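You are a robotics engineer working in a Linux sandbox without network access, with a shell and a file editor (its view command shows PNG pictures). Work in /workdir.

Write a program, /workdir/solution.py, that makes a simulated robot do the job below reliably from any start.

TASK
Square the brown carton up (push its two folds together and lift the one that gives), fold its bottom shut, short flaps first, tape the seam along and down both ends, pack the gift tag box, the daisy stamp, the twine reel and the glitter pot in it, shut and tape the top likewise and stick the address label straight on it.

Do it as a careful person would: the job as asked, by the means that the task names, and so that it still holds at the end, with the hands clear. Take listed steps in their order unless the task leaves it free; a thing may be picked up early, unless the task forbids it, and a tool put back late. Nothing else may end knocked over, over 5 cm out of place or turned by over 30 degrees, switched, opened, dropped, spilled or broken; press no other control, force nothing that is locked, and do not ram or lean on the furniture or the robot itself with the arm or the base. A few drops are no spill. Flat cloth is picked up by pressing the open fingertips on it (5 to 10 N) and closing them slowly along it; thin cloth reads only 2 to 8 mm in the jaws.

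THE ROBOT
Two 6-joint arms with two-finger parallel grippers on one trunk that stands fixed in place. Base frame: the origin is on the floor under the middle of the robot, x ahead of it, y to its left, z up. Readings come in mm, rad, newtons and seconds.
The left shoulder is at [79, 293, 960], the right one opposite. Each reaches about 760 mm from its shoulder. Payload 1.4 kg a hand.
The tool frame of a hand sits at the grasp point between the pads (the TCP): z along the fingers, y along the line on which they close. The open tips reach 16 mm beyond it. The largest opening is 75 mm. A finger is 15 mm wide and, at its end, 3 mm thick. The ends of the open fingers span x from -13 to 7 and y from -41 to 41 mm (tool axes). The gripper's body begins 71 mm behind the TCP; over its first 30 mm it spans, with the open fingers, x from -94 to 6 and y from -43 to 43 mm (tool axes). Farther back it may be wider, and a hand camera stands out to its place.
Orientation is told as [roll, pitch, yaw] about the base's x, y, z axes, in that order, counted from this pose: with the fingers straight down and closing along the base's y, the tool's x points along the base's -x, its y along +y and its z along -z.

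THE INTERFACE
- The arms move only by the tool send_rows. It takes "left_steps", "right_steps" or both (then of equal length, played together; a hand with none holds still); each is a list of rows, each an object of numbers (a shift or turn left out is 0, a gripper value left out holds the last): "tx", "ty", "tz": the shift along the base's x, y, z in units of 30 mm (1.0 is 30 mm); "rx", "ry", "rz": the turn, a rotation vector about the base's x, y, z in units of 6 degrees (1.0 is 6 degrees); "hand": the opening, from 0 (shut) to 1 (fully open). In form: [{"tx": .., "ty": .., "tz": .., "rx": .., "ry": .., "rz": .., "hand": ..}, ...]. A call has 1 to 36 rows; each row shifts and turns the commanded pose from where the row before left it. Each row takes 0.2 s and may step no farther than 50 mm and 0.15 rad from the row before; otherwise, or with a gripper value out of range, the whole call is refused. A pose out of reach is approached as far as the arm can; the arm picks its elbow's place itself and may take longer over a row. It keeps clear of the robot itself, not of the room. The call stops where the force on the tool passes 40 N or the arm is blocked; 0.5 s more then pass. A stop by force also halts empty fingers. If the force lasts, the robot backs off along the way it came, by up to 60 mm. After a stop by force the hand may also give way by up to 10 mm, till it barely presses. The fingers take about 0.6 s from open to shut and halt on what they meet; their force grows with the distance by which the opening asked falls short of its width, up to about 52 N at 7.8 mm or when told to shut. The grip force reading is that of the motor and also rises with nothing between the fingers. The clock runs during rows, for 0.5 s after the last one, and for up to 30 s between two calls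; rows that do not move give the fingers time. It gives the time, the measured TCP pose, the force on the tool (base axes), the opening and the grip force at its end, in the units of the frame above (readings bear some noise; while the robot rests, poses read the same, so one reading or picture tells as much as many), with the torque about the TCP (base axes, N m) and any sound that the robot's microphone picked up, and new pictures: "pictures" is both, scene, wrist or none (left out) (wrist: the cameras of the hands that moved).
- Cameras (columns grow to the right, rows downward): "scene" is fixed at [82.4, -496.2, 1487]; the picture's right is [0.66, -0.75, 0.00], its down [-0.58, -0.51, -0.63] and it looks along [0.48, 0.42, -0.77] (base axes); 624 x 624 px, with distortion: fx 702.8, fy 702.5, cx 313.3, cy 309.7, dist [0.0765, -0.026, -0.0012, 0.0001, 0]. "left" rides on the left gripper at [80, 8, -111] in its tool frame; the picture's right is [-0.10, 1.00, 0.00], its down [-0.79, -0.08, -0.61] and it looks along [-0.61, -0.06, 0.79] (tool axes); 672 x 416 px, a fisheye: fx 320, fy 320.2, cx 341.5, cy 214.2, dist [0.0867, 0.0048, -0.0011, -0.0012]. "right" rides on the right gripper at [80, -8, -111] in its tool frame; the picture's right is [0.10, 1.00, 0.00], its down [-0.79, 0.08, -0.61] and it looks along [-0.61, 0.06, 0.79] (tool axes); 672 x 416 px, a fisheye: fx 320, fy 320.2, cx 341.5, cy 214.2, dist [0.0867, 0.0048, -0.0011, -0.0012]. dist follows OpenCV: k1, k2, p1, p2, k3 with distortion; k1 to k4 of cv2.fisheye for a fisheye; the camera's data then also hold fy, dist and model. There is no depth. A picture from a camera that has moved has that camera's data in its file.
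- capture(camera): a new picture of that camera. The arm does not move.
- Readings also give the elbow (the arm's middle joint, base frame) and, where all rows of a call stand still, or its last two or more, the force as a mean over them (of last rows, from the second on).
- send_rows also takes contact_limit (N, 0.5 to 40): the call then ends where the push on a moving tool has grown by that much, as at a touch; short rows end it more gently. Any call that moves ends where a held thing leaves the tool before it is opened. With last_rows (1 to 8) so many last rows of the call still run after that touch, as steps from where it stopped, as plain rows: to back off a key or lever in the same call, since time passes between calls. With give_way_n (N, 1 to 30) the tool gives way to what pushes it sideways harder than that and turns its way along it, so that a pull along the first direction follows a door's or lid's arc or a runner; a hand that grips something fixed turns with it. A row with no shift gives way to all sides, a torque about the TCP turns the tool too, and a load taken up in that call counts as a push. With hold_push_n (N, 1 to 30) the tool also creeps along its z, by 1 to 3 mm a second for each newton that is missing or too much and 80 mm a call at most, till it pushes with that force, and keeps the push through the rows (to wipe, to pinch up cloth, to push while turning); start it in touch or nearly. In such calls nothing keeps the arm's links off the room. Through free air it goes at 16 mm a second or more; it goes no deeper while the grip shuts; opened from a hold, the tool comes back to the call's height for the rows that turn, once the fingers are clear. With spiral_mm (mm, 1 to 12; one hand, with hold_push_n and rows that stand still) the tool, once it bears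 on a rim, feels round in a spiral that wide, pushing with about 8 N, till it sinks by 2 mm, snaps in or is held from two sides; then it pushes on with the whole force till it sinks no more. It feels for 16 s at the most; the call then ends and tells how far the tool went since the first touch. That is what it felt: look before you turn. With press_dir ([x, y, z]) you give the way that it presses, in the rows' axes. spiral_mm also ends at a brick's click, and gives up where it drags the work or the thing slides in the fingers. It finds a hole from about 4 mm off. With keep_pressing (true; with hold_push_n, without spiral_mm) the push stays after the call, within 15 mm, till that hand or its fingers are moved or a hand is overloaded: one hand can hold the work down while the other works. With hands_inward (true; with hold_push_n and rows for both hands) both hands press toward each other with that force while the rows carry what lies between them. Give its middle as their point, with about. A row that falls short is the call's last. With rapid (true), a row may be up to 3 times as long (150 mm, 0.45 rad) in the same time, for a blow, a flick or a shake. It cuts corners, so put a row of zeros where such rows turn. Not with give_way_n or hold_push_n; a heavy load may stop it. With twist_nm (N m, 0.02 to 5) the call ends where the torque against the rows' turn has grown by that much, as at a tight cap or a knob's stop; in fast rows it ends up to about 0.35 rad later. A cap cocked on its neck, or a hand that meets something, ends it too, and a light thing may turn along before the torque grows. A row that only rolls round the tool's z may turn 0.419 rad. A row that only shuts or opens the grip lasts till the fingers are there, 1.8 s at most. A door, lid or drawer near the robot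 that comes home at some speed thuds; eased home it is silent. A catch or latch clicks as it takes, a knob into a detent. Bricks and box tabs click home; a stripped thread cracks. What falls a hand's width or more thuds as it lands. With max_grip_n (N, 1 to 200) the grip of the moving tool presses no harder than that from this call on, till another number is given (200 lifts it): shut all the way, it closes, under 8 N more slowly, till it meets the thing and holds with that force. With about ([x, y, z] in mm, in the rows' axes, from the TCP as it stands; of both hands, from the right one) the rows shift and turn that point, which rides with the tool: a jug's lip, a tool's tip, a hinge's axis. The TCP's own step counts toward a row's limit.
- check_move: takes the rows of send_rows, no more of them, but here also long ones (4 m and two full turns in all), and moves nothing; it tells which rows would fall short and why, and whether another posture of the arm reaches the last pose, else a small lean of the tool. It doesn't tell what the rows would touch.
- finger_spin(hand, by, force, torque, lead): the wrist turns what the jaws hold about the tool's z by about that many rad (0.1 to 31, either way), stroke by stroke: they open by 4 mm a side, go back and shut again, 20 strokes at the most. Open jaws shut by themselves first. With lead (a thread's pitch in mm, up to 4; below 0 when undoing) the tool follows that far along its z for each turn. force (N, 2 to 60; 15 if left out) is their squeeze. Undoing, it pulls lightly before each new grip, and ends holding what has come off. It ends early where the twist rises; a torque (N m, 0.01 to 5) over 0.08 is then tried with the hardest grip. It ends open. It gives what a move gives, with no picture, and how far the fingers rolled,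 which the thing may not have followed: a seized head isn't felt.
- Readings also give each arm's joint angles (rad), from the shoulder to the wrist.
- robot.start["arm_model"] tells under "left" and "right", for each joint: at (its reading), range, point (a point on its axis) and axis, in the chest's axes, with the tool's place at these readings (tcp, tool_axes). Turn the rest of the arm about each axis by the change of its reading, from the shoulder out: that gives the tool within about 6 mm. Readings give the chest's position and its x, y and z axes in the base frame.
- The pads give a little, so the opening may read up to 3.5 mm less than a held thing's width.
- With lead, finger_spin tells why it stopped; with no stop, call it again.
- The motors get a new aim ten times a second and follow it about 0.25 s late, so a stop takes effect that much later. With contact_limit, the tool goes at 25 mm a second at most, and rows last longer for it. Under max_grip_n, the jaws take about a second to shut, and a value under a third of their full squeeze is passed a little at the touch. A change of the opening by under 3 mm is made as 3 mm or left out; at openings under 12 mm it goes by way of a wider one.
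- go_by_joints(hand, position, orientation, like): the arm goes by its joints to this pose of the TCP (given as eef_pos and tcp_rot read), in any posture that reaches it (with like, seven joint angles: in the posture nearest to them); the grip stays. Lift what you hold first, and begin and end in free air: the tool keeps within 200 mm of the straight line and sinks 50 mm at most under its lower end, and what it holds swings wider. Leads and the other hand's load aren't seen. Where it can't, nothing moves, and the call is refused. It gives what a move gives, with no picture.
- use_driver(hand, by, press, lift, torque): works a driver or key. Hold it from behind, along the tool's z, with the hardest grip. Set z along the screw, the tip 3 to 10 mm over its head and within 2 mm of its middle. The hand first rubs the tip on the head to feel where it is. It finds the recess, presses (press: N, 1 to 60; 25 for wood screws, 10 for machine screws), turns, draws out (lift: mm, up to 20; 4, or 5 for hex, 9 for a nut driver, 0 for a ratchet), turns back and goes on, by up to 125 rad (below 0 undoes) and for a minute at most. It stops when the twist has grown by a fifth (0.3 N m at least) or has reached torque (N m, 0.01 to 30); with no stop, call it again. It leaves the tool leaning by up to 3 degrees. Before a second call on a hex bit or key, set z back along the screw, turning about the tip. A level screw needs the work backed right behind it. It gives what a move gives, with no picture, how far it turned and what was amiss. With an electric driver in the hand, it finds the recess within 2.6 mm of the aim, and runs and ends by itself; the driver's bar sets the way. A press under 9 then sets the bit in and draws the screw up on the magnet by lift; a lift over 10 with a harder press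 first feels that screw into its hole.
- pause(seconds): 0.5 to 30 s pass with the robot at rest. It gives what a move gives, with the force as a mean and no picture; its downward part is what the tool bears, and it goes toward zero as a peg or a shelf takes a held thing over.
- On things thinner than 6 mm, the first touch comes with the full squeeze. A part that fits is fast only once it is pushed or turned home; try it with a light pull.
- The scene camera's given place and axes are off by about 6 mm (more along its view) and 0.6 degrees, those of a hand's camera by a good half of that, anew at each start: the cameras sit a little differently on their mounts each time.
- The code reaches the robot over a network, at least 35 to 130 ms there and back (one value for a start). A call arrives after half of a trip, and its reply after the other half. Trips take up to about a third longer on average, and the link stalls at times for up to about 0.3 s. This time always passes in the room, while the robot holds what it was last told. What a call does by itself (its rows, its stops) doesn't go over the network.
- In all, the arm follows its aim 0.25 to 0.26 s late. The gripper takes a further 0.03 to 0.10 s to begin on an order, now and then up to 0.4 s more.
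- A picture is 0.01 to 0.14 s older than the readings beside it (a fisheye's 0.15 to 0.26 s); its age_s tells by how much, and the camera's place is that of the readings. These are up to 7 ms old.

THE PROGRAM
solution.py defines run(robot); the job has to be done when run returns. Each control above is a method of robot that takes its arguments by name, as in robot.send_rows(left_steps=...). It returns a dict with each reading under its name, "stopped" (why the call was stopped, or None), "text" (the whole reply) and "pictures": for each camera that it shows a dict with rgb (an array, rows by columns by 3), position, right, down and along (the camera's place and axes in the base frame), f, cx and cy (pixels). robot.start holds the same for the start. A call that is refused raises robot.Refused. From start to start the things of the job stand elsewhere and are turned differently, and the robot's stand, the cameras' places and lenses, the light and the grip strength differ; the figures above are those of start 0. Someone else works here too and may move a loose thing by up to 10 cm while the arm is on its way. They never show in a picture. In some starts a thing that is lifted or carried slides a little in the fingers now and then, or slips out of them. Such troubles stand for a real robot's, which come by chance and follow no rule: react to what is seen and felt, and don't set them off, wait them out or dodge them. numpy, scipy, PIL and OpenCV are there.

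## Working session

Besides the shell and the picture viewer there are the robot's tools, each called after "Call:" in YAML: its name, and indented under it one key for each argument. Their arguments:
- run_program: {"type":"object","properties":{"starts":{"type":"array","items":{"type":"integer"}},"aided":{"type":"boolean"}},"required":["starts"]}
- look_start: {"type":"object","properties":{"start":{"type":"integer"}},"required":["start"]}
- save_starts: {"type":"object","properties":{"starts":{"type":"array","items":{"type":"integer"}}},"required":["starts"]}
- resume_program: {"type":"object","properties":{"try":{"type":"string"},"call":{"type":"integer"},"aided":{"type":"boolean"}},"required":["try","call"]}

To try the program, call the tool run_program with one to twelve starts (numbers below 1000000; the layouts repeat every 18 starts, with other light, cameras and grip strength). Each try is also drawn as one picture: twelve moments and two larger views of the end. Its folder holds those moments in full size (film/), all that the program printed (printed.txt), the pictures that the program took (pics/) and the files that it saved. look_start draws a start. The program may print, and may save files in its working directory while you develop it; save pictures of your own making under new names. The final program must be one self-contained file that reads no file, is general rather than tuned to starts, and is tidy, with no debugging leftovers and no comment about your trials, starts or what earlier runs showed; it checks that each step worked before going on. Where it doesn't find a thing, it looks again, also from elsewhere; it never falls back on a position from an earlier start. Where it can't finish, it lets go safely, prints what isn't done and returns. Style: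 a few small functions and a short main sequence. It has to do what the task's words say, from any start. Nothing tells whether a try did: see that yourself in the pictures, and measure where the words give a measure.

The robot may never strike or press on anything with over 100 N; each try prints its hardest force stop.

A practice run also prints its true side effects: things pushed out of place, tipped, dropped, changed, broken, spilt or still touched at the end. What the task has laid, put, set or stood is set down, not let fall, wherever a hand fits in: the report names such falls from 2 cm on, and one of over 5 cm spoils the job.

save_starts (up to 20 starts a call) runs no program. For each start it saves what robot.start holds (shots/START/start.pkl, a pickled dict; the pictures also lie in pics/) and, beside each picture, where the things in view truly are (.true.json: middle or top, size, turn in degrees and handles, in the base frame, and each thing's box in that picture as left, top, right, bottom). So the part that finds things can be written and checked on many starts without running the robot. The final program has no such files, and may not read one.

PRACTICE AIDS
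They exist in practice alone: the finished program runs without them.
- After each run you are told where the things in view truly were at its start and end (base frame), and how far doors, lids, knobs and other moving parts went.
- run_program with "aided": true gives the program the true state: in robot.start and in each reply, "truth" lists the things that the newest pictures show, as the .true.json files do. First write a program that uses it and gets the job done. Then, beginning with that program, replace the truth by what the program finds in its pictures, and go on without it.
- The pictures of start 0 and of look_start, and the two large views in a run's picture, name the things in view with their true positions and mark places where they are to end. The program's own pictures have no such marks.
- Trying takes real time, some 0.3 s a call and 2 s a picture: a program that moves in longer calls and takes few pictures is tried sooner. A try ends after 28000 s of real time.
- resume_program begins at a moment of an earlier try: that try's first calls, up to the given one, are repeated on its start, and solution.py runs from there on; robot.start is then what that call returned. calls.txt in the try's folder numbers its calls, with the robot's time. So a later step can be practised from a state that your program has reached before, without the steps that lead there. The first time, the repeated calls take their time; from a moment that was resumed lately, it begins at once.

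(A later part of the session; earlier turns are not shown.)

```bash
cd /workdir && cat src/b_arm.py src/c_rig.py src/i_label.py; grep -n "def put_back" -B22 -A25 src/e_find.py
```

```text
# ---------------------------------------------------------------- arms

LINKS = vec([0, 0, 0], [20, 0, 0], [0, 0, 264], [245, 0, 60], [74, 0, 0], [0, 0, 0])
AXES = vec(Z, Y, Y, Y, Z, X)
FLANGE = pose((166.3, 0, -44), vec([0, 0, 1], [0, 1, 0], [-1, 0, 0]))
LOW = vec(-2.5, -1.536, -1.536, -1.536, -1.536, -2.06)
HIGH = vec(2.5, 2.06, 1.483, 1.536, 1.536, 2.06)
MASSES = vec(0, 1.3, 0.9, 0.46, 0.35, 0.8)
CENTRES = vec([0, 0, 0], [0, 0, 132], [125, 0, 55], [60, 0, 0], [10, 0, 0], [80, 0, 0])
SAG = np.radians([0.07, 0.07, 0.06, 0.3, 0.45, 0.45])
GIVE = 1 / vec(80, 80, 80, 10, 10, 10) + SAG  # Of each joint and link, in rad for each N m.
FRICTION = np.radians([0.22, 0.55, 0.4, 0.4, 0.35, 0.35])
TIP = vec(-3, 0, 16)
LADEN_REACH = 664  # Farther out, an arm sags so much under the tape gun that it counts as blocked.
# Spread of an arm's unknowns: joint offsets, camera mount, stand, sag.
SPREAD = np.r_[np.radians([0.4, 0.4, 0.4, 2.5, 2.5, 2.5]), [2.5] * 3, [0.005] * 3, 15, 15, 3, 0.001, 0.001, 0.006, SAG * 0.3]


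class Arm:
    """One arm: its kinematics, the errors of its readings and the pose that it was last told."""

    def __init__(self, side):
        self.side = side
        self.sign = 1 if side == "right" else -1
        self.base = vec(60, -300 * self.sign, 960)
        self.aim = None
        self.opening = 1.0
        self.errors, self.gains = np.zeros(len(SPREAD)), 1
        self.goal, self.push, self.slack = None, np.zeros(3), np.zeros(6)
        self.unload()

    def unload(self):
        """Forgets what the hand holds: its name, the grip on it, where it was taken, the balls that cover it and its weight."""
        self.load = self.grip = self.taken_at = None
        self.held, self.weight, self.weight_at, self.point = np.zeros((0, 4)), 0.0, TIP, TIP

    def read(self, reply):
        def get(name):
            return np.array(reply[f"{self.side}_{name}"], float)

        self.reading = pose(get("eef_pos"), Rotation.from_euler("xyz", get("tcp_rot")).as_matrix() @ DOWN)
        self.force, self.width = get("wrist_force"), float(get("gripper_width"))
        q = get("joint angles")
        self.q = vec(self.sign * q[0], q[1], q[3] - np.pi / 2, q[4], self.sign * (np.pi / 2 - q[5]), self.sign * q[6])
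        if self.aim is None:
            self.aim = self.goal = self.reading
            self.wanted = self.q

    def frames(self, q):
        """The poses of the six links and of the tool."""
        out = [pose(self.base)]
        for k in range(6):
            out.append(out[-1] @ pose(LINKS[k], turn(AXES[k], np.degrees(q[..., k]))))
        return out[1:] + [out[-1] @ FLANGE]

    def joints(self, T):
        """Joint angles for tool poses, and their least distance from a limit (negative: out of reach)."""
        W = T @ inv(FLANGE)
        x, y, z = np.moveaxis(W[..., :3, 3] - self.base, -1, 0)
        yaw = np.arctan2(y, x)
        R = turn(Z, -np.degrees(yaw)) @ W[..., :3, :3]
        swing = np.arcsin(np.clip(R[..., 1, 0], -1, 1))
        pitch = (np.arctan2(-R[..., 2, 0], R[..., 0, 0]) + np.pi / 2) % (2 * np.pi) - np.pi / 2
        roll = np.arctan2(-R[..., 1, 2], R[..., 1, 1])
        r, h = np.hypot(x, y) - 20 - 74 * np.cos(pitch), z + 74 * np.sin(pitch)
        upper, fore, span = 264.0, np.hypot(245, 60), np.hypot(r, h)
        bend = np.arccos(np.clip((span**2 - upper**2 - fore**2) / (2 * upper * fore), -1, 1))
        shoulder = np.arctan2(r, h) - np.arctan2(fore * np.sin(bend), upper + fore * np.cos(bend))
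        elbow = bend - np.arctan2(245, 60)
        q = np.stack([yaw, shoulder, elbow, pitch - shoulder - elbow, swing, roll], -1)
        low, high = LOW + np.maximum(self.errors[:6], 0), HIGH + np.minimum(self.errors[:6], 0)
        return q, np.minimum(np.minimum(q - low, high - q).min(-1), (upper + fore - 2 - span) / 100)

    def weight_torques(self, q):
        frames = np.array(self.frames(q)[:6])
        centres = np.einsum("nij,nj->ni", frames[:, :3, :3], CENTRES) + frames[:, :3, 3]
        outer = np.triu(np.ones((6, 6))) * MASSES
        moments = outer @ centres - outer.sum(1)[:, None] * frames[:, :3, 3]
        return np.einsum("ni,nij,nj->n", np.cross(moments, -0.00981 * Z), frames[:, :3, :3], AXES)

    def true(self, told=None, errors=None):
        """Where the tool really is when it reads the pose told."""
        e = self.errors if errors is None else errors
        q = self.joints(self.reading if told is None else told)[0]
        T = self.frames(q + e[:6] + (SAG + e[18:]) * self.weight_torques(q))[-1]
        return pose(self.base) @ nudge(e[12:18]) @ pose(-self.base) @ T

    def told(self, T):
        """The reading at which the tool really has the pose T."""
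        told = T
        for _ in range(3):
            told = told @ inv(self.true(told)) @ T
        return told

    def torques(self, q):
        """The joint torques (N m) that the push and the thing held ask for."""
        return (self.levers(q, self.point) @ self.push + self.levers(q, self.weight_at) @ Z * self.weight) / 1000

    def command(self, T, push):
        """The pose to tell, so that the soft joints bring the tool to T and it pushes there with this force."""
        q = self.joints(self.told(T))[0]
        self.slack = np.clip(self.slack + 4 * (q - self.wanted), -FRICTION, FRICTION)
        self.goal, self.push, self.wanted = T, push, q
        if push.any():
            self.push = push * min((self.strength(q, unit(push)) - self.weight * unit(push)[2]) / np.linalg.norm(push), 1)
        # Sag and push together must not leave a laden hand so far behind its command that it counts as blocked.
        while self.weight and push[2] > -2 and np.linalg.norm(self.push) > 2 and np.linalg.norm(self.torques(q) * GIVE @ self.levers(q, np.zeros(3))) > 69:
            self.push = 0.96 * self.push
        return self.frames(q + self.slack + self.torques(q) * GIVE)[-1]

    def levers(self, q, point):
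        """How a point of the tool moves (mm) as each joint turns."""
        frames = np.stack(self.frames(q), -3)
        axes = np.einsum("...nij,nj->...ni", frames[..., :6, :3, :3], AXES)
        return np.cross(axes, (frames[..., 6:, :3, :3] @ point + frames[..., 6:, :3, 3]) - frames[..., :6, :3, 3])

    def strength(self, q, way):
        """The hardest push (N) for which the hand does not trail its command so far that the arm counts as blocked."""
        turns = self.levers(q, self.point) @ way * GIVE / 1000
        give = np.linalg.norm(np.einsum("...n,...ni->...i", turns, self.levers(q, np.zeros(3))), axis=-1)
        return 60 / np.maximum(give - 3.1, 2.05)

    def accept(self):
        """Takes the place at which the hand has come to rest in free air as the one that was asked for."""
        self.goal, self.push = self.now(), np.zeros(3)
        self.wanted = self.joints(self.told(self.goal))[0]
        self.aim = self.command(self.goal, self.push)

    def now(self):
        """Where the tool really is, with the give of the links under its load."""
        return self.true(self.frames(self.q - SAG * self.torques(self.q))[-1])

    def lag(self, but=np.zeros(3)):
        """How far the working point is short of its goal, and the further push that would take it there, but for their parts along a direction."""
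        levers, rest = self.levers(self.q, self.point), np.eye(3) - np.outer(but, but)
        short = rest @ (apply(self.goal, self.point) - apply(self.now(), self.point))
        return short, rest @ np.linalg.solve(levers.T * GIVE @ levers / 1000 + np.eye(3), short)

    def camera(self, view, reading, errors=None):
        e = self.errors if errors is None else errors
        return self.true(reading, e) @ inv(reading) @ view.told @ nudge(e[6:12])

    def margin(self, T):
        return self.joints(T)[1]

    def bearing(self, p):
        return np.degrees(np.arctan2(p[1] - self.base[1], p[0] - self.base[0]))


def facing(along, camera_side):
    """The tool's axes with the fingers along one direction and the camera on the given side."""
    z = unit(vec(*along))
    x = unit(camera_side - z * (z @ camera_side))
    return np.column_stack([x, np.cross(z, x), z])


def tip_at(point, R):
    return pose(point - R @ TIP, R)


def touch(points, normals, R):
    """Poses in which the end of the shut fingers lies on surfaces, and how steeply the fingers' sides rise from them."""
    x, y, z = np.moveaxis(np.einsum("...ij,...i->...j", R, normals), -1, 0)
    corner = np.stack([10 * np.tanh(5 * x), 3 * np.tanh(5 * y), 0 * z], -1)
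    return tip_at(points + np.einsum("...ij,...j->...i", R, corner), R), -z - 0.75 * np.maximum(x, 0) - 0.2 * np.abs(y)


# ---------------------------------------------------------------- moving

def row(A, B, opening):
    step = [*(B[:3, 3] - A[:3, 3]) / 30, *np.degrees(rotvec(B[:3, :3] @ A[:3, :3].T)) / 6, opening]
    return dict(zip(("tx", "ty", "tz", "rx", "ry", "rz", "hand"), map(float, step)))


def with_push(goal):
    return goal if isinstance(goal, tuple) else (goal, np.zeros(3))


class Rig:
    """The robot with both arms, and what it knows of the room."""

    def __init__(self, robot):
        self.robot = robot
        self.left, self.right = self.arms = Arm("left"), Arm("right")
        self.mat = self.scene_camera = self.carton = self.turning_spot = None
        self.or_else, self.unsure = [], []  # Other ways in which the carton may have come to lie, and flaps to be measured anew.
        self.places, self.homes, self.packed, self.sounds = {}, {}, {}, ""
        self.least, self.attempt, self.gains = -2.5, 0, 1
        self.take(robot.start)

    def take(self, reply):
        self.reply = reply
        self.sounds += "".join(line for line in reply["text"].splitlines() if line.startswith("heard:"))
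        for arm in self.arms:
            arm.read(reply)

    def heard(self, sound):
        return sound in self.sounds

    def expect(self, fact, otherwise):
        if not fact:
            raise Trouble(otherwise)

    def adopt(self, arm, merit, mark, path):
        """The path of a plan, if it leaves room enough."""
        note("plan", arm.side, round(merit, 1), round(mark, 1))
        if mark < self.least:
            raise Trouble(f"the {arm.side} hand cannot get at its work")
        return path

    def choose(self, arm, paths, things, opening, cost=0, but=()):
        return self.adopt(arm, *best(arm, paths, self.fixtures(*things, but=but), opening, cost))

    def either(self, plans):
        """The arm that has the better plan, and its path."""
        arm = max(plans, key=lambda arm: plans[arm][0])
        return arm, self.adopt(arm, *plans[arm])

    def play(self, tracks, **options):
        """Sends poses, one a row, for one or both arms. Returns why it was stopped, if it was."""
        aims = {arm: [arm.aim] for arm in tracks}
        for poses in zip(*tracks.values()):
            n = int(np.max([gap(aims[arm][-1], T) / vec(48, 8.3) for arm, T in zip(tracks, poses)])) + 1
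            for arm, T in zip(tracks, poses):
                aims[arm] += list(slide(aims[arm][-1], T, np.arange(1, n + 1) / n))
        for first in range(0, len(aims[arm]) - 1, 36):
            parts = {arm: aims[arm][first:first + 37] for arm in tracks}
            rows = {arm.side + "_steps": [row(A, B, arm.opening) for A, B in zip(part, part[1:])] for arm, part in parts.items()}
            self.take(self.robot.send_rows(**rows, **options))
            short = re.search(r"out of reach.*?row (\d+)", self.reply["text"])
            for arm, part in parts.items():
                arm.aim = part[int(short[1]) - 1 if short else -1]
            if self.reply["stopped"]:
                note("STOPPED", self.reply["stopped"])
                for arm in self.arms:
                    arm.push = np.zeros(3)
                    arm.accept()
                    arm.aim = between(arm.reading, arm.aim, 0.5)  # Since the stop, it has sagged about half way under its load.
                return self.reply["stopped"]
            if short:
                note("STOPPED", "short", [gap(arm.aim, aims[arm][-1]) for arm in tracks])
                return None if all(within(arm.aim, aims[arm][-1], 35, 12) for arm in tracks) else "out of reach"
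        return None

    def follow(self, paths, speed=30, **options):
        """Moves arms through true poses, each alone or with the force to push with, at speed mm a row."""
        tracks = {arm: [] for arm in paths}
        for goals in zip(*[map(with_push, path) for path in paths.values()]):
            far = np.max([(*gap(arm.goal, T), np.linalg.norm(push - arm.push)) for arm, (T, push) in zip(paths, goals)], axis=0)
            n = int(max(far[0] / speed, far[1] / min(speed / 3, 6.5), far[2] / min(speed / 2.5, 3))) + 1
            for arm, (T, push) in zip(paths, goals):
                start, before = arm.goal, arm.push
                tracks[arm] += [arm.command(between(start, T, k / n), before + (push - before) * k / n) for k in range(1, n + 1)]
        return self.play(tracks, **options)

    def go(self, paths, speed=30, **options):
        """Like follow, where a stop means that something went wrong."""
        stopped = self.follow(paths, speed, **options)
        self.expect(not stopped, f"a hand was stopped: {stopped}")

    def move(self, goals, speed=30, within=None):
        """Moves hands through free air, and goes on correcting till they are within so many mm."""
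        for _ in range(4):
            self.go({arm: [T] for arm, T in goals.items()}, speed)
            for arm in goals:
                arm.accept()
            if not within or all(gap(arm.goal, T)[0] < within for arm, T in goals.items()):
                break

    def work(self, paths, speed=10, within=5, most=7, helper=None, across=False):
        """Follows paths of (pose, push) against a resistance. Each push but the helper's is mended by up to so many newtons
        as its hand lags, or as it lags across the push. After a stop, the hands push less."""
        extras, share = {arm: np.zeros(3) for arm in paths}, 1
        for goals in zip(*paths.values()):
            for attempt in range(4):
                stopped = self.follow({arm: [(T, share * (push + extras[arm]))] for arm, (T, push) in zip(paths, goals)}, speed)
                self.expect(attempt < 3 or not stopped, f"a hand was stopped at work: {stopped}")
                share = max(share - 0.12 * bool(stopped), 0.6)
                lags = {arm: arm.lag(unit(push) if across else 0 * push) for arm, (_, push) in zip(paths, goals) if arm is not helper}
                for arm, (_, more) in lags.items():
                    extra = extras[arm] + (0.5 if across else 0.8) * more
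                    extras[arm] = extra / max(np.linalg.norm(extra) / most, 1) * (not stopped)
                if not stopped and (attempt > 1 or all(np.linalg.norm(short) < within for short, _ in lags.values())):
                    break
            self.expect(all(np.linalg.norm(short) < 45 for short, _ in lags.values()), "a hand has lost its work")
            brief(self, *[x for arm in paths for x in (arm.side[0], arm.lag()[0], arm.push)])

    def worked_on(self, angles):
        """Notes the angles at which upper flaps should come to rest."""
        self.carton.folds.update({(*flap, 1): angle for flap, angle in angles.items()})
        self.unsure = list(angles)

    def other(self, arm):
        return self.arms[arm is self.left]

    def fixtures(self, *things, but=()):
        """The blocks of the room, with these further ones."""
        return [part for name, T in self.places.items() if name not in but for part in blocks_of(name, T)] + list(things)

    def around(self, arm, *things):
        """All that an arm has to keep clear of on its way: the room, the carton, the other arm and these blocks."""
        return self.fixtures(*arm_blocks(self.other(arm)), *(self.carton.blocks() if self.carton else ()), *things)

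    def travel(self, arm, goal, things=(), speed=40, within=None):
        """Takes a hand to a pose by a clear way."""
        q, path = arm.joints(arm.goal)[0], []
        for via in route(arm, goal, self.around(arm, *things)):
            count = int(np.abs(via - q).max() / 0.04) + 1
            poses = arm.frames(q + (via - q) * np.linspace(0, 1, count + 1)[1:, None])[-1]
            for T, following in zip(poses, [*poses[1:], None]):
                far = following is None or gap(path[-1] if path else arm.goal, following) / vec(speed, 6.5)
                if np.max(far) >= 1:
                    path.append(T)
            q, path = via, path + path[-1:]
        self.go({arm: path}, speed)
        arm.accept()
        if within and gap(arm.goal, goal)[0] > within:
            self.move({arm: goal}, within=within)

    def grip(self, openings, rows=3, **options):
        for arm, opening in openings.items():
            arm.opening = opening
        self.play({arm: [arm.aim] * rows for arm in openings}, **options)

    def wait(self, seconds):
        self.take(self.robot.pause(seconds=seconds))

    def park(self, arm, out=0):
        self.travel(arm, pose(arm.base, turn(Z, -arm.sign * out)) @ pose((210, 0, 50), turn(Y, -15) @ DOWN), speed=45)

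    def rest(self, *arms):
        """Takes hands out of the way: to a clear place on their own side, where they hide the least from the scene camera."""
        outs = np.arange(125, -21, -5)
        watched = apply(self.mat, [*itertools.product(range(-230, 91, 80), range(-380, 381, 40), (0, 170))])
        for arm in arms:
            poses = pose(arm.base, turn(Z, -arm.sign * outs)) @ pose((220, 0, 70), turn(Y, -20) @ DOWN)
            rooms = room_left(arm, arm.joints(poses)[0], self.around(arm))
            hides = vec(*[hidden(self.scene_camera[:3, 3], watched, arm_blocks(arm, T, 1)).mean() for T in poses])
            goal = poses[np.argmax(np.minimum(rooms, 30) - 30 * ndimage.maximum_filter1d(hides, 3) - np.abs(outs - 65 - 25 * arm.sign) / 50)]
            if not within(arm.goal, goal, 30, 10):
                self.travel(arm, goal)

    def look(self, arm=None):
        """A picture of the scene camera or of a hand's camera, with the arms marked in it."""
        if arm is None:
            view = View(self.robot.capture(camera="scene")["pictures"]["scene"], self.scene_camera, self.gains)
        else:
            self.wait(0.5)
            view = View(self.robot.capture(camera=arm.side)["pictures"][arm.side], gains=arm.gains)
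            view.T = arm.camera(view, arm.reading)
        for each in self.arms:
            centres, radii = balls(each, each.joints(each.now())[0], each.width / 75)
            apart = np.linalg.norm(centres - view.T[:3, 3], axis=1) > 3 * radii + 45
            view.cover(centres[apart], radii[apart] + (1 if each is arm else 5))
        return view


class Rehearsal(Rig):
    """A copy of the rig that only imagines its moves, and keeps the worst mark of its plans."""

    def __init__(self, rig, least):
        vars(self).update(copy.deepcopy({**vars(rig), "robot": None, "reply": None}), least=least, worst=99)

    def adopt(self, arm, merit, mark, path):
        self.worst = min(self.worst, mark)
        return super().adopt(arm, merit, mark, path)

    def follow(self, paths, *_, **__):
        for arm, path in paths.items():
            arm.goal = with_push(path[-1])[0]
            arm.q = arm.joints(arm.told(arm.goal))[0]

    def move(self, goals, *_, **__):
        self.follow({arm: [T] for arm, T in goals.items()})

    def travel(self, arm, goal, things=(), **_):
        route(arm, goal, self.around(arm, *things))
        self.move({arm: goal})

    def skip(self, *_, **__):
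        pass

    work = follow
    play = wait = expect = skip


def rehearsed(rig, options, step, enough=1.5):
    """The first of the options with which a step goes well in thought, or else the one with which it goes best."""
    least, chosen = rig.least + 1, None
    for option in options:
        trial = Rehearsal(rig, least)
        try:
            step(trial, option)
        except Trouble:
            continue
        least, chosen = trial.worst, option
        if least > enough:
            break
    if chosen is None:
        raise Trouble("there is no place where the hands can do the work")
    note("rehearsed", step.__name__, [k for k, option in enumerate(options) if option is chosen], round(least, 1))
    return chosen


# ---------------------------------------------------------------- the label

LABEL, PINCHED = vec(57, 38), 13
LABEL_PLACE = pose((31, 0, TOP), turn(Z, -90))


def label_ways(frames, tips, dips):
    """Paths of the fingertips through points of a label's frames, jaws above and below it, and what each costs."""
    options = vec(*itertools.product(dips, (0, -15, 15), (1, -1)))
    axes = np.array([turn(Y, dip) @ turn(Z, yaw) @ facing(X, side * Y) for dip, yaw, side in options])
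    return frames @ tip_at(tips, axes[:, None]), options[:, 0] / 6 + np.abs(options[:, 1]) / 8


def plan_label(rig):
    """The left hand's way to peel the label off its feeder, and its way to lay it on the far half of the top, far end first."""
    arm, end = rig.left, (PINCHED - LABEL[0]) * X
    things = rig.fixtures(*rig.carton.blocks(), but=["label"])
    arc = LABEL[0] * X + turn(Y, vec(50, 50, 35, 20, 10, 3, 3)) @ (end - (LABEL[0] - 2) * X) + vec([0, 0, 20], *[[0, 0, 0]] * 5, [-45, 0, 12])
    takes = label_ways(rig.places["feeder"], end + vec([-35, 0, 6], [1, 0, 6], [-5, 0, 35], [-15, 0, 90]), range(10, 56, 5))
    lays = label_ways(rig.carton.T @ LABEL_PLACE, arc, range(25, 66, 5))
    pairs = [[best(arm, paths[k::6], things, opening, costs[k::6]) for (paths, costs), opening in ((takes, 0.45), (lays, 0.1))] for k in range(6)]
    return [rig.adopt(arm, *plan) for plan in max(pairs, key=lambda pair: pair[0][0] + pair[1][0])]


def lay_label(rig):
    left = rig.left
    rig.grip({left: 0.45})
    for _ in range(3):
        place = rig.places["label"] = rig.places["feeder"]
        take, lay = plan_label(rig)
        rig.travel(left, take[0], within=1.5)
        if not find(rig, "feeder") or within(place, rig.places["feeder"], 5, 4):
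            break
    snap(rig, "label", left)
    rig.move({left: take[1]}, speed=8, within=1.5)
    rig.grip({left: 0}, rows=6)
    note("label width", left.width)
    del rig.places["label"]
    rig.go({left: take[2:]}, speed=6)
    left.held = vec([0, 0, 50, 40], [0, 0, 90, 45])
    rig.travel(left, lay[0], speed=25, within=2)
    left.unload()
    snap(rig, "over")
    rig.go({left: lay[1:-1]}, speed=6)
    press_top(rig, rig.right, vec([LABEL_PLACE[0, 3], -10, 0]), 8, arm_blocks(left))
    rig.grip({left: 0.12})
    rig.move({left: lay[-1]}, speed=5)
    for arm in rig.arms:
        lift_off(rig, arm)


def smooth_down(rig, place):
    """Presses the fingertips on the label all over, place by place."""
    spots = vec(*[(x * (1 if y else -1), y, 0) for y in (-26, 0, 26) for x in np.linspace(48, -48, 7)])
    paths = touch(apply(place, spots), Z, STEEP[:, None])[0]
    arm, plan = rig.either({arm: best(arm, paths, rig.around(arm), 0, 8 * STEEP[:, 2, 2]) for arm in rig.arms})
    rig.grip({arm: 0})
    rig.travel(arm, pose(12 * Z) @ plan[0], within=2)
    rig.go({arm: [goal for T in plan for goal in (pose(9 * Z) @ T, pose(9 * Z) @ T, T, *[(T, -9 * Z)] * 3, T, pose(9 * Z) @ T)]}, speed=20)
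    lift_off(rig, arm)
121-        place = rig.places[name]
122-        way = way_to(place)
123-        rig.travel(arm, way[0], within=2)
124-        high = apply(way[0], (80, 0, -111))[2] > TABLE + 145
125-        if not (high and find(rig, name, arm, 110) or find(rig, name) or again):
126-            rig.rest(arm)
127-            seek(rig, name)
128-        elif within(place, rig.places[name], 10, 8):
129-            return rig.places[name] @ inv(place) @ way
130-    raise Trouble(f"the {name} does not stay in one place")
131-
132-
133-def set_free(rig, arm, opening, away):
134-    """Opens the hand on a thing that it has set down, notes its place and draws back."""
135-    name, place = arm.load, arm.goal @ inv(arm.grip)
136-    arm.unload()
137-    rig.go({arm: [arm.goal]})
138-    rig.grip({arm: opening}, max_grip_n=200)
139-    rig.move({arm: away}, speed=15, within=6)
140-    rig.places[name] = flat_pose(*place[:2, 3], heading(place), TABLE + (29 if name == "gun" else 2))
141-
142-
143:def put_back(rig, arm):
144-    """Sets the thing in a hand down where it was taken."""
145-    rig.travel(arm, above(arm, arm.taken_at, 30), speed=25)
146-    rig.move({arm: arm.taken_at}, speed=6)
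147-    set_free(rig, arm, min(arm.width / 75 + 0.35, 1), above(arm, arm.taken_at, 50))
```

```bash
cd /workdir; grep -n "^\[\?4\(2[6-9]\|3[0-9]\)\b" runs/107_start149/trace.txt | cut -c1-420 | head -24; echo ====; grep -n "^\[\?4\(2[3-6]\|3[3-7]\)\b" runs/107_start158/trace.txt | cut -c1-420 | head -14; echo; head -c 600 runs/107_start158/trace.txt; echo; sed -n 256,284p runs/107_start158/log.txt | cut -c1-200; echo ====148; sed -n 208,222p runs/107_start148/log.txt | cut -c1-200;  sed -n 522,536p runs/107_start148/log.txt | cut -c1-200; grep -n "lift_gun$" runs/10[67]_start*/log.txt | awk '{print $1,$5}' | sed 's/runs.//;s/.log.txt:[0-9]*:.[0-9]*.//' | tr '\n' ';'
```

```text
426:426 t=952.9 send_rows [('right_steps', 3)] tape_end/run_tape/tape/roll/work stopped=None R [289.4, 245.6, 1096.5] F[-1.1, -6.2, -4.1] w21.8 
427:427 t=953.8 send_rows [('right_steps', 1)] tape_end/run_tape/tape/roll/work stopped=None R [290.9, 247.4, 1092.1] F[-1.7, -5.3, -4.0] w21.8 
428:428 t=954.6 send_rows [('right_steps', 1)] tape_end/run_tape/tape/roll/work stopped=None R [292.0, 248.1, 1092.4] F[-0.2, -4.1, -4.6] w21.8 
429:429 t=955.7 send_rows [('right_steps', 4)] tape_end/run_tape/tape/roll/work stopped=None R [288.5, 250.8, 1099.7] F[-1.0, -6.5, -5.4] w21.8 right hand out of reach, approached as far as the arm can: row 2 (row 2: the arm would meet the other arm; short by 4.0 mm and 0.017 rad)
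430:430 t=956.6 send_rows [('right_steps', 1)] tape_end/run_tape/tape/roll/work stopped=None R [287.9, 250.9, 1100.0] F[-1.5, -4.5, -5.3] w21.8 right hand out of reach, approached as far as the arm can: row 1 (row 1: the arm would meet the other arm; short by 27.0 mm and 0.052 rad)
431:431 t=957.4 send_rows [('right_steps', 1)] tape_end/run_tape/tape/roll/work stopped=None R [287.9, 251.0, 1100.1] F[-1.2, -6.4, -5.2] w21.8 right hand out of reach, approached as far as the arm can: row 1 (row 1: the arm would meet the other arm; short by 32.0 mm and 0.052 rad)
432:432 t=958.3 send_rows [('right_steps', 5)] tape_end/run_tape/tape/roll/work stopped=None R [287.0, 251.7, 1101.0] F[-1.6, -4.8, -4.2] w21.8 right hand out of reach, approached as far as the arm can: row 1 (row 1: the arm would meet the other arm; short by 30.0 mm and 0.035 rad)
433:433 t=959.4 send_rows [('right_steps', 1)] tape_end/run_tape/tape/roll/work stopped=None R [271.6, 260.2, 1093.4] F[0.0, -0.7, -2.2] w21.8 right hand out of reach, approached as far as the arm can: row 1 (row 1: the arm would meet the other arm; short by 14.0 mm and 0.017 rad)
434:434 t=960.2 send_rows [('right_steps', 1)] tape_end/run_tape/tape/roll/work stopped=None R [271.3, 260.3, 1093.3] F[0.4, 0.0, -2.3] w21.8 right hand out of reach, approached as far as the arm can: row 1 (row 1: the arm would meet the other arm; short by 38.0 mm and 0.052 rad)
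435:435 t=961.1 send_rows [('right_steps', 1)] tape_end/run_tape/tape/roll/work stopped=None R [271.3, 260.3, 1093.1] F[0.7, 0.6, -1.6] w21.8 right hand out of reach, approached as far as the arm can: row 1 (row 1: the arm would meet the other arm; short by 39.0 mm and 0.052 rad)
436:436 t=961.1 capture [('camera', 'scene')] troubled/snap/look stopped=None  
437:437 t=962.1 send_rows [('left_steps', 9)] withdraw/ease_off stopped=None L [442.8, 225.6, 920.6] F[1.1, -1.1, 22.7] w0.0 left hand out of reach, approached as far as the arm can: row 1 (row 1: the arm would meet the other arm; short by 4.0 mm and 0.017 rad)
438:438 t=963.0 send_rows [('right_steps', 2)] withdraw/ease_off stopped=None R [271.3, 260.4, 1092.9] F[0.3, 0.0, -1.5] w21.8 right hand out of reach, approached as far as the arm can: row 1 (row 1: the arm would meet the other arm; short by 19.0 mm and 0.052 rad)
439:439 t=964.4 send_rows [('left_steps', 3), ('max_grip_n', 200)] withdraw/let_go/grip stopped=None L [436.3, 224.2, 921.5] F[-0.9, -1.2, 23.1] w21.2 
====
423:423 t=919.0 send_rows [('right_steps', 36)] tape_end/run_tape/lift_gun/travel stopped=None R [632.8, -47.6, 1150.4] F[-7.6, -1.5, -8.2] w21.9 
424:424 t=925.4 send_rows [('right_steps', 29)] tape_end/run_tape/lift_gun/travel stopped=None R [640.5, 6.3, 1099.4] F[1.1, -0.6, -2.7] w21.9 
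425:425 t=926.5 pause [('seconds', 0.5)] tape_end/run_tape/lift_gun/hub_shift/look/wait stopped=None  
426:426 t=926.5 capture [('camera', 'right')] tape_end/run_tape/lift_gun/hub_shift/look stopped=None  
433:433 t=937.0 send_rows [('left_steps', 2)] tape_end/run_tape/tape/hold_seam/work stopped=None L [447.7, 132.3, 943.2] F[1.7, -1.7, 8.1] w29.3 
434:434 t=937.9 send_rows [('left_steps', 2)] tape_end/run_tape/tape/hold_seam/work stopped=None L [446.2, 132.6, 939.7] F[-1.5, 0.0, 12.3] w22.4 
435:435 t=939.3 send_rows [('right_steps', 4)] tape_end/run_tape/tape/move stopped=None R [619.4, 24.1, 1076.4] F[10.4, 3.3, -3.2] w21.9 
436:436 t=940.8 send_rows [('right_steps', 2)] tape_end/run_tape/tape/move stopped=stopped in row 2 (right hand): the arm was blocked; the commanded pose is now the measured one R [619.0, 18.1, 1054.4] F[0.9, -0.5, -2.2] w21.9 stops so far: 1 | stopped in row 2 (right hand): the arm was blocked; the commanded pose is now the measured one
437:437 t=940.8 capture [('camera', 'scene')] troubled/snap/look stopped=None  

1 t=5.0 send_rows [('right_steps', 22)] calibrate/park/travel stopped=None R [59.2, -510.6, 1013.6] F[2.6, -1.3, -0.5] w75.0 
2 t=6.4 send_rows [('left_steps', 4)] calibrate/park/travel stopped=None L [270.8, 298.9, 1011.6] F[4.3, 0.8, 3.8] w75.0 
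3 t=6.4 capture [('camera', 'scene')] calibrate/look stopped=None  
4 t=7.8 send_rows [('left_steps', 2)] calibrate/park/travel stopped=None L [271.0, 301.0, 1011.8] F[-3.8, -1.1, -0.9] w75.0 
5 t=8.8 pause [('seconds', 0.5)] calibrate/look/wait stopped=None  
6 t=8.8 capture [('camera', 'left')] calibrate/look stopped=None  
7 t=11.2 send_rows [('le
[562] plan right 89.7 1.5 tape_end/ready_gun/swing_gun/take_gun/reach_for/way_to
[565] find gun scene score 0.51 moved [0.5 0.8] err [ 0.1 -3.3] 2.0
[569] gun width 21.9 3.4324198946852815e-15
[578] find gun scene score 0.65 moved [1.6 0.6]
[579]   fit 18 [(-1, np.int64(232), np.int64(32))]
[579] located [482.9 117.2 867. ] shear -1.3 moved [0.1 0. ] err [-1.8 -0.2  1. ] -0.3 tilt 90 flaps [ 88. 102.  52.  52.] lb89 bb53 fb53 lw87
[580] plan right 101.4 1.4 tape_end/run_tape/lift_gun/take_gun/reach_for
[583] find gun hand score 0.78 moved [4.5 0.5] err [-4.   2.4] 0.2
[585] gun width 22.0 0.49337808254614013
[587] hub [  0.  -3. -12.]
[587] plan right 0 -2.0 tape_end/run_tape/lift_gun
[592] hub [ -2.   0. -16.]
[592] plan left 105.4 7.4 tape_end/run_tape/tape/hold_seam
[598]     [448.  50. 866.] -27.0 90 lb89 fb53 bb53 rb90 lw87 l [ 2.3 -0.5  4. ] [ 1.4 -0.5 -1.5]
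[599]     [448.  48. 866.] -27.0 90 lb89 fb73 bb70 rb90 lw87 l [ 3.1 -0.8 -0.9] [ 0.  0. -5.]
[600]     [447.  48. 866.] -27.0 90 lb90 fb90 bb90 rb90 lw87 l [ 4.5 -1.1  1. ] [ 0.  0. -7.]
[603]     [447.  50. 866.] -27.0 90 lb90 fb90 bb90 rb90 lw87 l [ 4.4 -1.1  1.2] [  1.6  -0.1 -11.7]
[605] plan right 109.6 9.6 tape_end/run_tape/tape/roll
[606]     [447.  50. 866.] -27.0 90 lb90 fb90 bb90 rb90 lw87 r [-1.8  0.5 -0.2] [0. 0. 0.] l [6.  0.8 0.6] [  0.    0.  -13.1]
[607]     [447.  50. 866.] -27.0 90 lb90 fb90 bb90 rb90 lw87 r [-0.4 -0.5 -1.1] [-5.9  3.   0. ] l [4.8 0.3 0.9] [  3.5  -1.8 -14. ]
[609] STOPPED stopped in row 1 (right hand): the arm was blocked; the commanded pose is now the measured one tape_end/run_tape/tape/roll/work
[610] STOPPED stopped in row 6 (right hand): the arm was blocked; the commanded pose is now the measured one tape_end/run_tape/tape/roll/work
[611] STOPPED stopped in row 6 (right hand): the arm was blocked; the commanded pose is now the measured one tape_end/run_tape/tape/roll/work
[611] TROUBLE a hand was stopped at work: stopped in row 6 (right hand): the arm was blocked; the commanded pose is now the measured one persist/tape_end/run_tape/tape/roll/work/expect
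[612]     [456.  44. 866.] -26.0 90 lb90 fb83 bb84 rb90 lw87 trouble
[617] STOPPED short [array([124. ,   7.8])] withdraw/let_go/put_back/travel
[617] GAVE UP tape the bottom
====148
[389]     [ 438. -189.  866.] -47.0 90 lb91 fb90 bb90 rb90 lw87 r [-1.9  2.9 -0.8] [-0.1 -0.3 -4.3]
[392]     [ 438. -189.  866.] -47.0 90 lb91 fb90 bb90 rb90 lw87 r [-3.1  2.9 -3.6] [  0.3   0.1 -11.8]
[392]     [ 438. -189.  866.] -47.0 90 lb91 fb90 bb90 rb90 lw87 roller [  0.3 -93.2  67.6] th 255 F [ 2.7 -0.1  6.4]  rip rip rip rip
[393]     [ 438. -189.  866.] -47.0 90 lb91 fb90 bb90 rb90 lw87 corner
[395] plan right 110.9 10.9 tape_end/run_tape/tape/roll
[398]     [ 439. -189.  866.] -47.0 90 bb90 fb90 rb90 lb91 lw87 r [-2.2  1.6 -3.9] [  0.2   0.9 -11.2]
[401]     [ 439. -189.  866.] -47.0 90 lb91 bb90 fb90 rb90 lw87 r [-0.9 -2.4 -4.3] [  0.9   0.8 -11.2]
[404] STOPPED stopped in row 1 (right hand): the arm was blocked; the commanded pose is now the measured one tape_end/run_tape/tape/roll/work
[405] STOPPED stopped in row 4 (right hand): the arm was blocked; the commanded pose is now the measured one tape_end/run_tape/tape/roll/work
[405] TROUBLE a hand was stopped at work: stopped in row 4 (right hand): the arm was blocked; the commanded pose is now the measured one persist/tape_end/run_tape/tape/roll/work/expect
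[406]     [ 440. -188.  866.] -47.0 90 lb91 bb90 fb90 rb90 lw87 trouble
[418] STOPPED short [array([14.5,  0.1])] withdraw/let_go
[420]   fit 18 [(-1, np.int64(196), np.int64(53))]
[420]   fit 114 [(-1, np.int64(196), np.int64(53)), (-1, np.int64(196), np.int64(53)), (-1, np.int64(167), np.int64(46))]
[420] located [ 490.8 -136.5  867. ] shear -0.8 moved [8.5 3.2] err [-13.1  -1.2   1. ] 0.2 tilt 90 flaps [90. 90. 90. 90.] 
[1014]     [553. -79. 792.] -45.0 90 lt91 bt90 ft90 rt91 lw89 r [-2.1  2.   0.3] [ 1.3  0.5 -5.6]
[1017]     [553. -79. 792.] -45.0 90 lt91 bt90 ft90 rt91 lw89 r [-3.6  2.5 -2.1] [  0.8   0.4 -12.2]
[1017]     [553. -79. 792.] -45.0 90 lt91 bt90 ft90 rt91 lw89 roller [  0.7 -93.3  66.1] th 254 F [ 4.6 -0.5  4.8]  rip rip rip
[1018]     [553. -79. 792.] -45.0 90 lt91 bt90 ft90 rt91 lw89 corner
[1020] plan right 109.3 9.3 tape_end/run_tape/tape/roll
[1022]     [553. -79. 792.] -45.0 90 ft90 bt90 rt91 lt91 lw89 r [ 2.3  1.3 -2.9] [  0.8   0.9 -12. ]
[1023]     [553. -79. 792.] -45.0 90 lt91 ft90 bt90 rt91 lw89 r [ 0.6  0.3 -3.7] [  1.6   1.3 -12.1]
[1025] STOPPED stopped in row 1 (right hand): the arm was blocked; the commanded pose is now the measured one tape_end/run_tape/tape/roll/work
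[1026] STOPPED stopped in row 4 (right hand): the arm was blocked; the commanded pose is now the measured one tape_end/run_tape/tape/roll/work
[1027] STOPPED stopped in row 3 (right hand): the arm was blocked; the commanded pose is now the measured one tape_end/run_tape/tape/roll/work
[1027] TROUBLE a hand was stopped at work: stopped in row 3 (right hand): the arm was blocked; the commanded pose is now the measured one persist/tape_end/run_tape/tape/roll/work/expect
[1028]     [553. -79. 792.] -45.0 90 lt91 ft90 bt90 rt91 lw89 trouble
[1042]   fit 18 [(3, np.int64(191), np.int64(37))]
[1042]   fit 114 [(3, np.int64(191), np.int64(37)), (3, np.int64(191), np.int64(37)), (3, np.int64(170), np.int64(31))]
[1042] located [ 485.5 -135.9  793. ] shear 2.6 moved [0.5 0.4] err [-16.8   0.6   1. ] 1.0 tilt 90 flaps [90. 90. 90. 90.] 
106_start127 20.8;106_start127 18.9;106_start128 17.9;106_start128 17.6;106_start131 -0.4;106_start131 0.0;106_start132 17.7;106_start132 17.1;106_start135 19.3;106_start135 13.1;106_start138 14.0;106_start138 14.0;106_start139 3.6;106_start139 1.8;106_start140 1.7;106_start141 19.0;106_start141 13.4;107_start144 18.6;107_start144 18.8;107_start147 18.9;107_start147 13.8;107_start148 15.9;107_start148 13.7;107_start148 14.6;107_start148 14.6;107_start149 -0.2;107_start149 -38.7;107_start149 -38.7;107_start149 -38.7;107_start149 -38.7;107_start151 18.2;107_start151 16.0;107_start152 18.8;107_start152 18.4;107_start154 22.9;107_start154 27.0;107_start157 1.8;107_start157 1.9;107_start158 -0.1;107_start158 -0.2;107_start158 -2.0;107_start160 17.8;107_start160 17.2;107_start161 17.8;107_start161 15.9;
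```

```bash
cd /workdir && grep -n "def shift" -A32 src/f_c_fold.py; grep -n "def press_top" -A22 src/*.py | cut -d- -f3-; grep -n "def lift_off" -A10 src/*.py | cut -d- -f3-; grep -n "def arm_blocks" -A12 src/b_room.py; grep -n "near\b\|__\b" final_solution.py | cut -c1-170; grep -n "\.force\|self.force" final_solution.py; grep -n "def trace\|trace.txt" -A8 dev/harness.py | head -40
```

```text
178:def shift(rig, spot):
179-    """Draws the carton to a spot by its upright flaps, in two goes if it has to turn far. While no flap is folded, it takes both hands to keep it square."""
180-    for goal in slide(rig.carton.T, spot, [1] if within(rig.carton.T, spot, 999, 60) else [0.3, 1]):
181-        if within(rig.carton.T, goal, 12, 4):
182-            continue
183-        if rig.carton.is_tube():
184-            square(rig, goal, 0)
185-        else:
186-            arm, plan = hold(rig, rig.arms, [flap for flap in PANELS if rig.carton.folds[(*flap, 1)] < 20], goal)
187-            rig.go({arm: plan[2:-1]}, speed=12)
188-            rig.work({arm: [(plan[-2], np.zeros(3))]}, most=2)
189-            rig.carton.T = goal
190-            release(rig, {arm: plan[-1]})
191-        locate(rig)
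192-
193-
194-def sweep(rig, arm, kind, side, angles, things, radius=58):
195-    """The best plan for shut fingers to come to a flap, to sweep it through these angles and to draw back."""
196-    frames, options = rig.carton.flap(kind, side, angles), []
197-    stages = rig.carton.moved()
198-    stages.folds[kind, side, 1] = angles + 2
199-    for along in (0, -20, 20) if kind == "short" else (0,):
200-        points = (frames @ pose(vec([along, 20, radius + 15], *[[along, 2, radius]] * (len(angles) - 2), [along, 22, radius])))[:, :3, 3]
201-        poses, slopes = touch(points, frames[:, :3, 1], DOWNWARD[:, None])
202-        rises = -DOWNWARD[..., 2] @ frames[:, :3, 2].T
203-        poses[..., :3, 3] += (np.maximum(-slopes, 0) * (FLAP - radius) / np.maximum(rises, 0.3))[..., None] * frames[:, :3, 1]
204-        costs = abs(along) / 100 + 12 * np.maximum(np.interp(angles, (40, 80), (0.25, 0.1)) - slopes, 0)
205-        options.append(smoothest(arm, poses, rig.fixtures(*stages.blocks(), *things), 0, costs))
206-        if options[-1][1] > 2:
207-            break
208-    return max(options, key=lambda option: option[0])
209-
210-
src/f_c_fold.py:284:def press_top(rig, arm, places, press, things):
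    """Presses shut fingertips on the taped top, at one of the places (x, y, cost) where they are clear of these things."""
    points = places[:, None, None] * (1, 1, 0) + (TOP + vec(35, 0))[:, None] * Z
    paths = touch(apply(rig.carton.T, points), Z, STEEP[:, None])[0].reshape(-1, 2, 4, 4)
    plan = rig.choose(arm, paths, things + rig.carton.blocks(), 0, np.repeat(places[:, 2], len(STEEP)) + weakness(arm, paths[:, -1], press))
    rig.grip({arm: 0})
    rig.travel(arm, plan[0], within=2)
    rig.go({arm: [plan[1], (plan[1], -press * Z)]}, speed=10)


def lift_off(rig, arm):
    rig.go({arm: [arm.goal, pose(45 * Z) @ arm.goal]}, speed=15)
    rig.rest(arm)


def on_bottom(spot):
    return flat_pose(*spot[:2, 3], heading(spot), TABLE + TOP)


def tip_over(rig, spot):
    """Takes the carton between two fingertips and tips it on to its right side. The right hand lets it down and slips out."""
    (left, right), carton = rig.arms, rig.carton
    tilts = vec(0, 0, 0, 0, 10, 20, 30, 40, 50, 60, 70, 76, 82, 87, 90, 90)
src/f_c_fold.py:294:def lift_off(rig, arm):
    rig.go({arm: [arm.goal, pose(45 * Z) @ arm.goal]}, speed=15)
    rig.rest(arm)


def on_bottom(spot):
    return flat_pose(*spot[:2, 3], heading(spot), TABLE + TOP)


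def tip_over(rig, spot):
    """Takes the carton between two fingertips and tips it on to its right side. The right hand lets it down and slips out."""
58:def arm_blocks(arm, T=None, opening=None):
59-    """Blocks that cover an arm, for the other one to avoid."""
60-    frames = arm.frames(arm.joints(arm.goal if T is None else T)[0])
61-    wide = 37.5 * (arm.opening if opening is None else opening)
62-    return [block(frames[6], (-25, -wide - 8, -12), (8, wide + 8, 16)), block(frames[6], (-55, -wide - 20, -45), (8, wide + 20, -12)),
63-            block(frames[6], (-94, -wide - 30, -112), (8, wide + 30, -45)), block(frames[6], (-75, -30, -166), (-13, 30, -112)),
64-            block(frames[6], (-13, -20, -142), (105, 20, -104)), block(frames[3], (-38, -38, -38), (98, 38, 105)),
65-            block(frames[2], (-40, -38, 0), (245, 38, 98)), block(frames[1], (-45, -45, 0), (45, 45, 300))]
66-
67-
68-def room_left(arm, q, blocks, opening=None, touching=False):
69-    """The least gap between an arm and the blocks. At work, the fingertips may touch and the rest needs ever more room."""
70-    centres, radii = balls(arm, q, opening)
98:    def __init__(self, picture, T=None, gains=1):
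180:    def __init__(self, side):
499:def near(wanted, degrees):
537:    def __init__(self, robot):
712:    def __init__(self, rig, least):
719:    def follow(self, paths, *_, **__):
724:    def move(self, goals, *_, **__):
731:    def skip(self, *_, **__):
945:    for loss in ("soft_l1", "linear"):
1056:    """The pose near a guess in which a thing fits a picture best, and how well it fits where it is not hidden: 1 is perfect."""
1101:    """Looks for a thing near where it was thought to be, with the scene camera or a hand's. Tells whether it was seen."""
1157:    def __init__(self, T, shear=0.0, folds=None):
1263:    """For the points of the outline that no arm hides: their blocks, places, ways out, the strongest edge near each, its weight, and which are outer ones."""
1301:    """The angle of an upper flap at which the carton's edges show best, or the expected one if that is near it."""
200:        self.force, self.width = get("wrist_force"), float(get("gripper_width"))
19:            with open('trace.txt', 'a') as o:
20-                o.write(f"{self.n} t={self.t} {name} {[(k, len(v) if 'steps' in k else v) for k, v in kw.items()]} {where()} stopped={r.get('stopped')} " + ' '.join(f"{s[0].upper()} {r.get(s+'_eef_pos')} F{r.get(s+'_wrist_force')} w{r.get(s+'_gripper_width')}" for s in ('left', 'right') if s+'_steps' in kw) + ' ' + ' | '.join(l for l in r['text'].split('\n') if not any(l.startswith(w) for w in ('t:', 'left_', 'right_', 'chest', 'left joints allow', 'right joints allow', 'taken'))) + '\n')
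21-            if 'truth' in r:
22-                with open('truth.pkl', 'ab') as o: pickle.dump((self.n, self.t, r['truth']), o)
23-            return r
24-        return g
25-def where():
26-    f, names = sys._getframe(2), []
27-    while f and f.f_code.co_name not in ('persist', 'run'):
```

```bash
cd /workdir && grep -n -A8 'if self.reply\["stopped"\]' v/src_106/c_rig.py; grep -c "STOPPED.*blocked" runs/106_start*/log.txt | tr '\n' ' '; echo; grep -n "def near(" -B2 -A6 src/*.py; grep -n "[^_a-z.]near(" src/*.py dev/harness.py | cut -c1-140; grep -n "\.force" dev/harness.py | cut -c1-80; grep -n "^def run" -A32 dev/harness.py | cut -c1-170; for r in 106_start131 106_start139 107_start157 107_start149 107_start144 107_start148; do echo $r $(grep "steady/press_top" runs/$r/log.txt | awk '{print $5}'); done; sed -n 184,206p runs/107_start160/log.txt | cut -c1-190
```

```text
68:            if self.reply["stopped"]:
69-                note("STOPPED", self.reply["stopped"])
70-                for arm in self.arms:
71-                    arm.push = np.zeros(3)
72-                    arm.accept()
73-                    arm.aim = arm.reading
74-                return self.reply["stopped"]
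75-            if short:
76-                note("STOPPED", "short", [gap(arm.aim, aims[arm][-1]) for arm in tracks])
runs/106_start127/log.txt:0 runs/106_start128/log.txt:0 runs/106_start131/log.txt:0 runs/106_start132/log.txt:0 runs/106_start135/log.txt:0 runs/106_start138/log.txt:0 runs/106_start139/log.txt:0 runs/106_start140/log.txt:1 runs/106_start141/log.txt:0 
src/b_room.py-174-
src/b_room.py-175-
src/b_room.py:176:def near(wanted, degrees):
src/b_room.py-177-    """The tool axes within an angle of the wanted ones, and how far off each is."""
src/b_room.py-178-    offs = np.degrees(np.linalg.norm(rotvec(ORIENTATIONS @ wanted.T), axis=1))
src/b_room.py-179-    return np.concatenate([[wanted], ORIENTATIONS[offs < degrees]]), np.r_[0, offs[offs < degrees]]
src/b_room.py-180-
src/b_room.py-181-
src/b_room.py-182-def weakness(arm, T, push, way=-Z):
src/b_room.py:176:def near(wanted, degrees):
95:    brief(rig, 'roller', apply(G, ROLLER), 'th %.0f' % (np.degrees(np.arctan2
106_start131 1.3 5.3
106_start139 3.8 3.5
107_start157 6.0 6.0
107_start149 3.0
107_start144 4.4 4.8
107_start148 4.9 5.0
[344]     [ 418. -188.  866.] -45.0 90 lb96 fb90 bb90 rb92 lw89 r [ 3.8 -3.4  2.6] [-0.4 -0.  -1. ]
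[345]     [ 418. -188.  866.] -45.0 90 lb96 fb90 bb90 rb92 lw89 r [-1.8  2.3 -0.4] [-0.3 -0.3 -3.8]
[348]     [ 418. -188.  866.] -45.0 90 lb96 fb91 bb90 rb93 lw89 r [-4.1  3.6 -2.1] [ -0.5  -0.1 -10.8]
[348]     [ 418. -188.  866.] -45.0 90 lb96 fb91 bb90 rb93 lw89 roller [  0.4 -94.4  66.1] th 254 F [ 3.4 -0.8  6.5]  rip rip rip
[349]     [ 418. -188.  866.] -45.0 90 lb96 fb91 bb90 rb93 lw89 corner
[351] plan right 110.5 10.5 tape_end/run_tape/tape/roll
[353] STOPPED stopped in row 1 (right hand): the arm was blocked; the commanded pose is now the measured one tape_end/run_tape/tape/roll/work
[354] STOPPED stopped in row 4 (right hand): the arm was blocked; the commanded pose is now the measured one tape_end/run_tape/tape/roll/work
[355]     [ 418. -187.  866.] -45.0 90 bb90 fb91 rb93 lb96 lw89 r [-4.2 -0.5 -0.3] [-0.3  0.3 -8.4]
[356] STOPPED stopped in row 7 (right hand): the arm was blocked; the commanded pose is now the measured one tape_end/run_tape/tape/roll/work
[357]     [ 418. -188.  866.] -45.0 90 bb90 fb91 lb96 rb93 lw89 r [-1.3 -2.9 -0.1] [-0.2  0.2 -7. ]
[360]     [ 418. -188.  866.] -45.0 90 lb96 bb90 fb91 rb93 lw89 r [-4.9 -2.2 -0.7] [-1.7 -0.4 -6.1]
[363]     [ 418. -188.  866.] -45.0 90 lb96 bb90 fb91 rb93 lw89 r [-4.1 -8.8 -1.5] [-1.7 -0.5 -6.1]
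[363]     [ 418. -188.  866.] -45.0 90 lb96 bb90 fb91 rb93 lw89 roller [ 9.1 83.5 65.5] th 235 F [0.5 0.7 8.3]  rip rip rip rip rip rip
[364]     [ 418. -188.  866.] -45.0 90 lb96 bb90 fb91 rb93 lw89 along
[365]   fit 18 [(0, np.int64(218), np.int64(16))]
[365] located [ 467.7 -143.5  867. ] shear -0.2 moved [0.2 0.2] err [-5.3 -9.   1. ] -0.6 tilt 90 flaps [90. 90. 90. 90.] lb96 bb90 fb91 rb93 lw89
[365] plan left 90.4 4.4 tape_end/run_tape/tape/steady/press_top
[369] plan right 110.0 10.0 tape_end/run_tape/tape/roll
[370] STOPPED stopped in row 5 (right hand): the arm was blocked; the commanded pose is now the measured one tape_end/run_tape/tape/roll/work
[372]     [ 418. -188.  866.] -45.0 90 lb96 bb90 fb91 rb93 lw89 r [-1.9 -6.5 -2.6] [-0.8 -0.1 -7.7]
[375]     [ 427. -198.  866.] -43.0 90 lb96 bb90 fb91 rb93 lw89 r [18.3  7.  32.1] [-0.6 -0.7  0.6]
[378]     [ 427. -198.  866.] -43.0 90 lb96 bb90 fb91 rb93 lw89 r [3.6 3.  1.2] [1.6 0.5 1.8]
```

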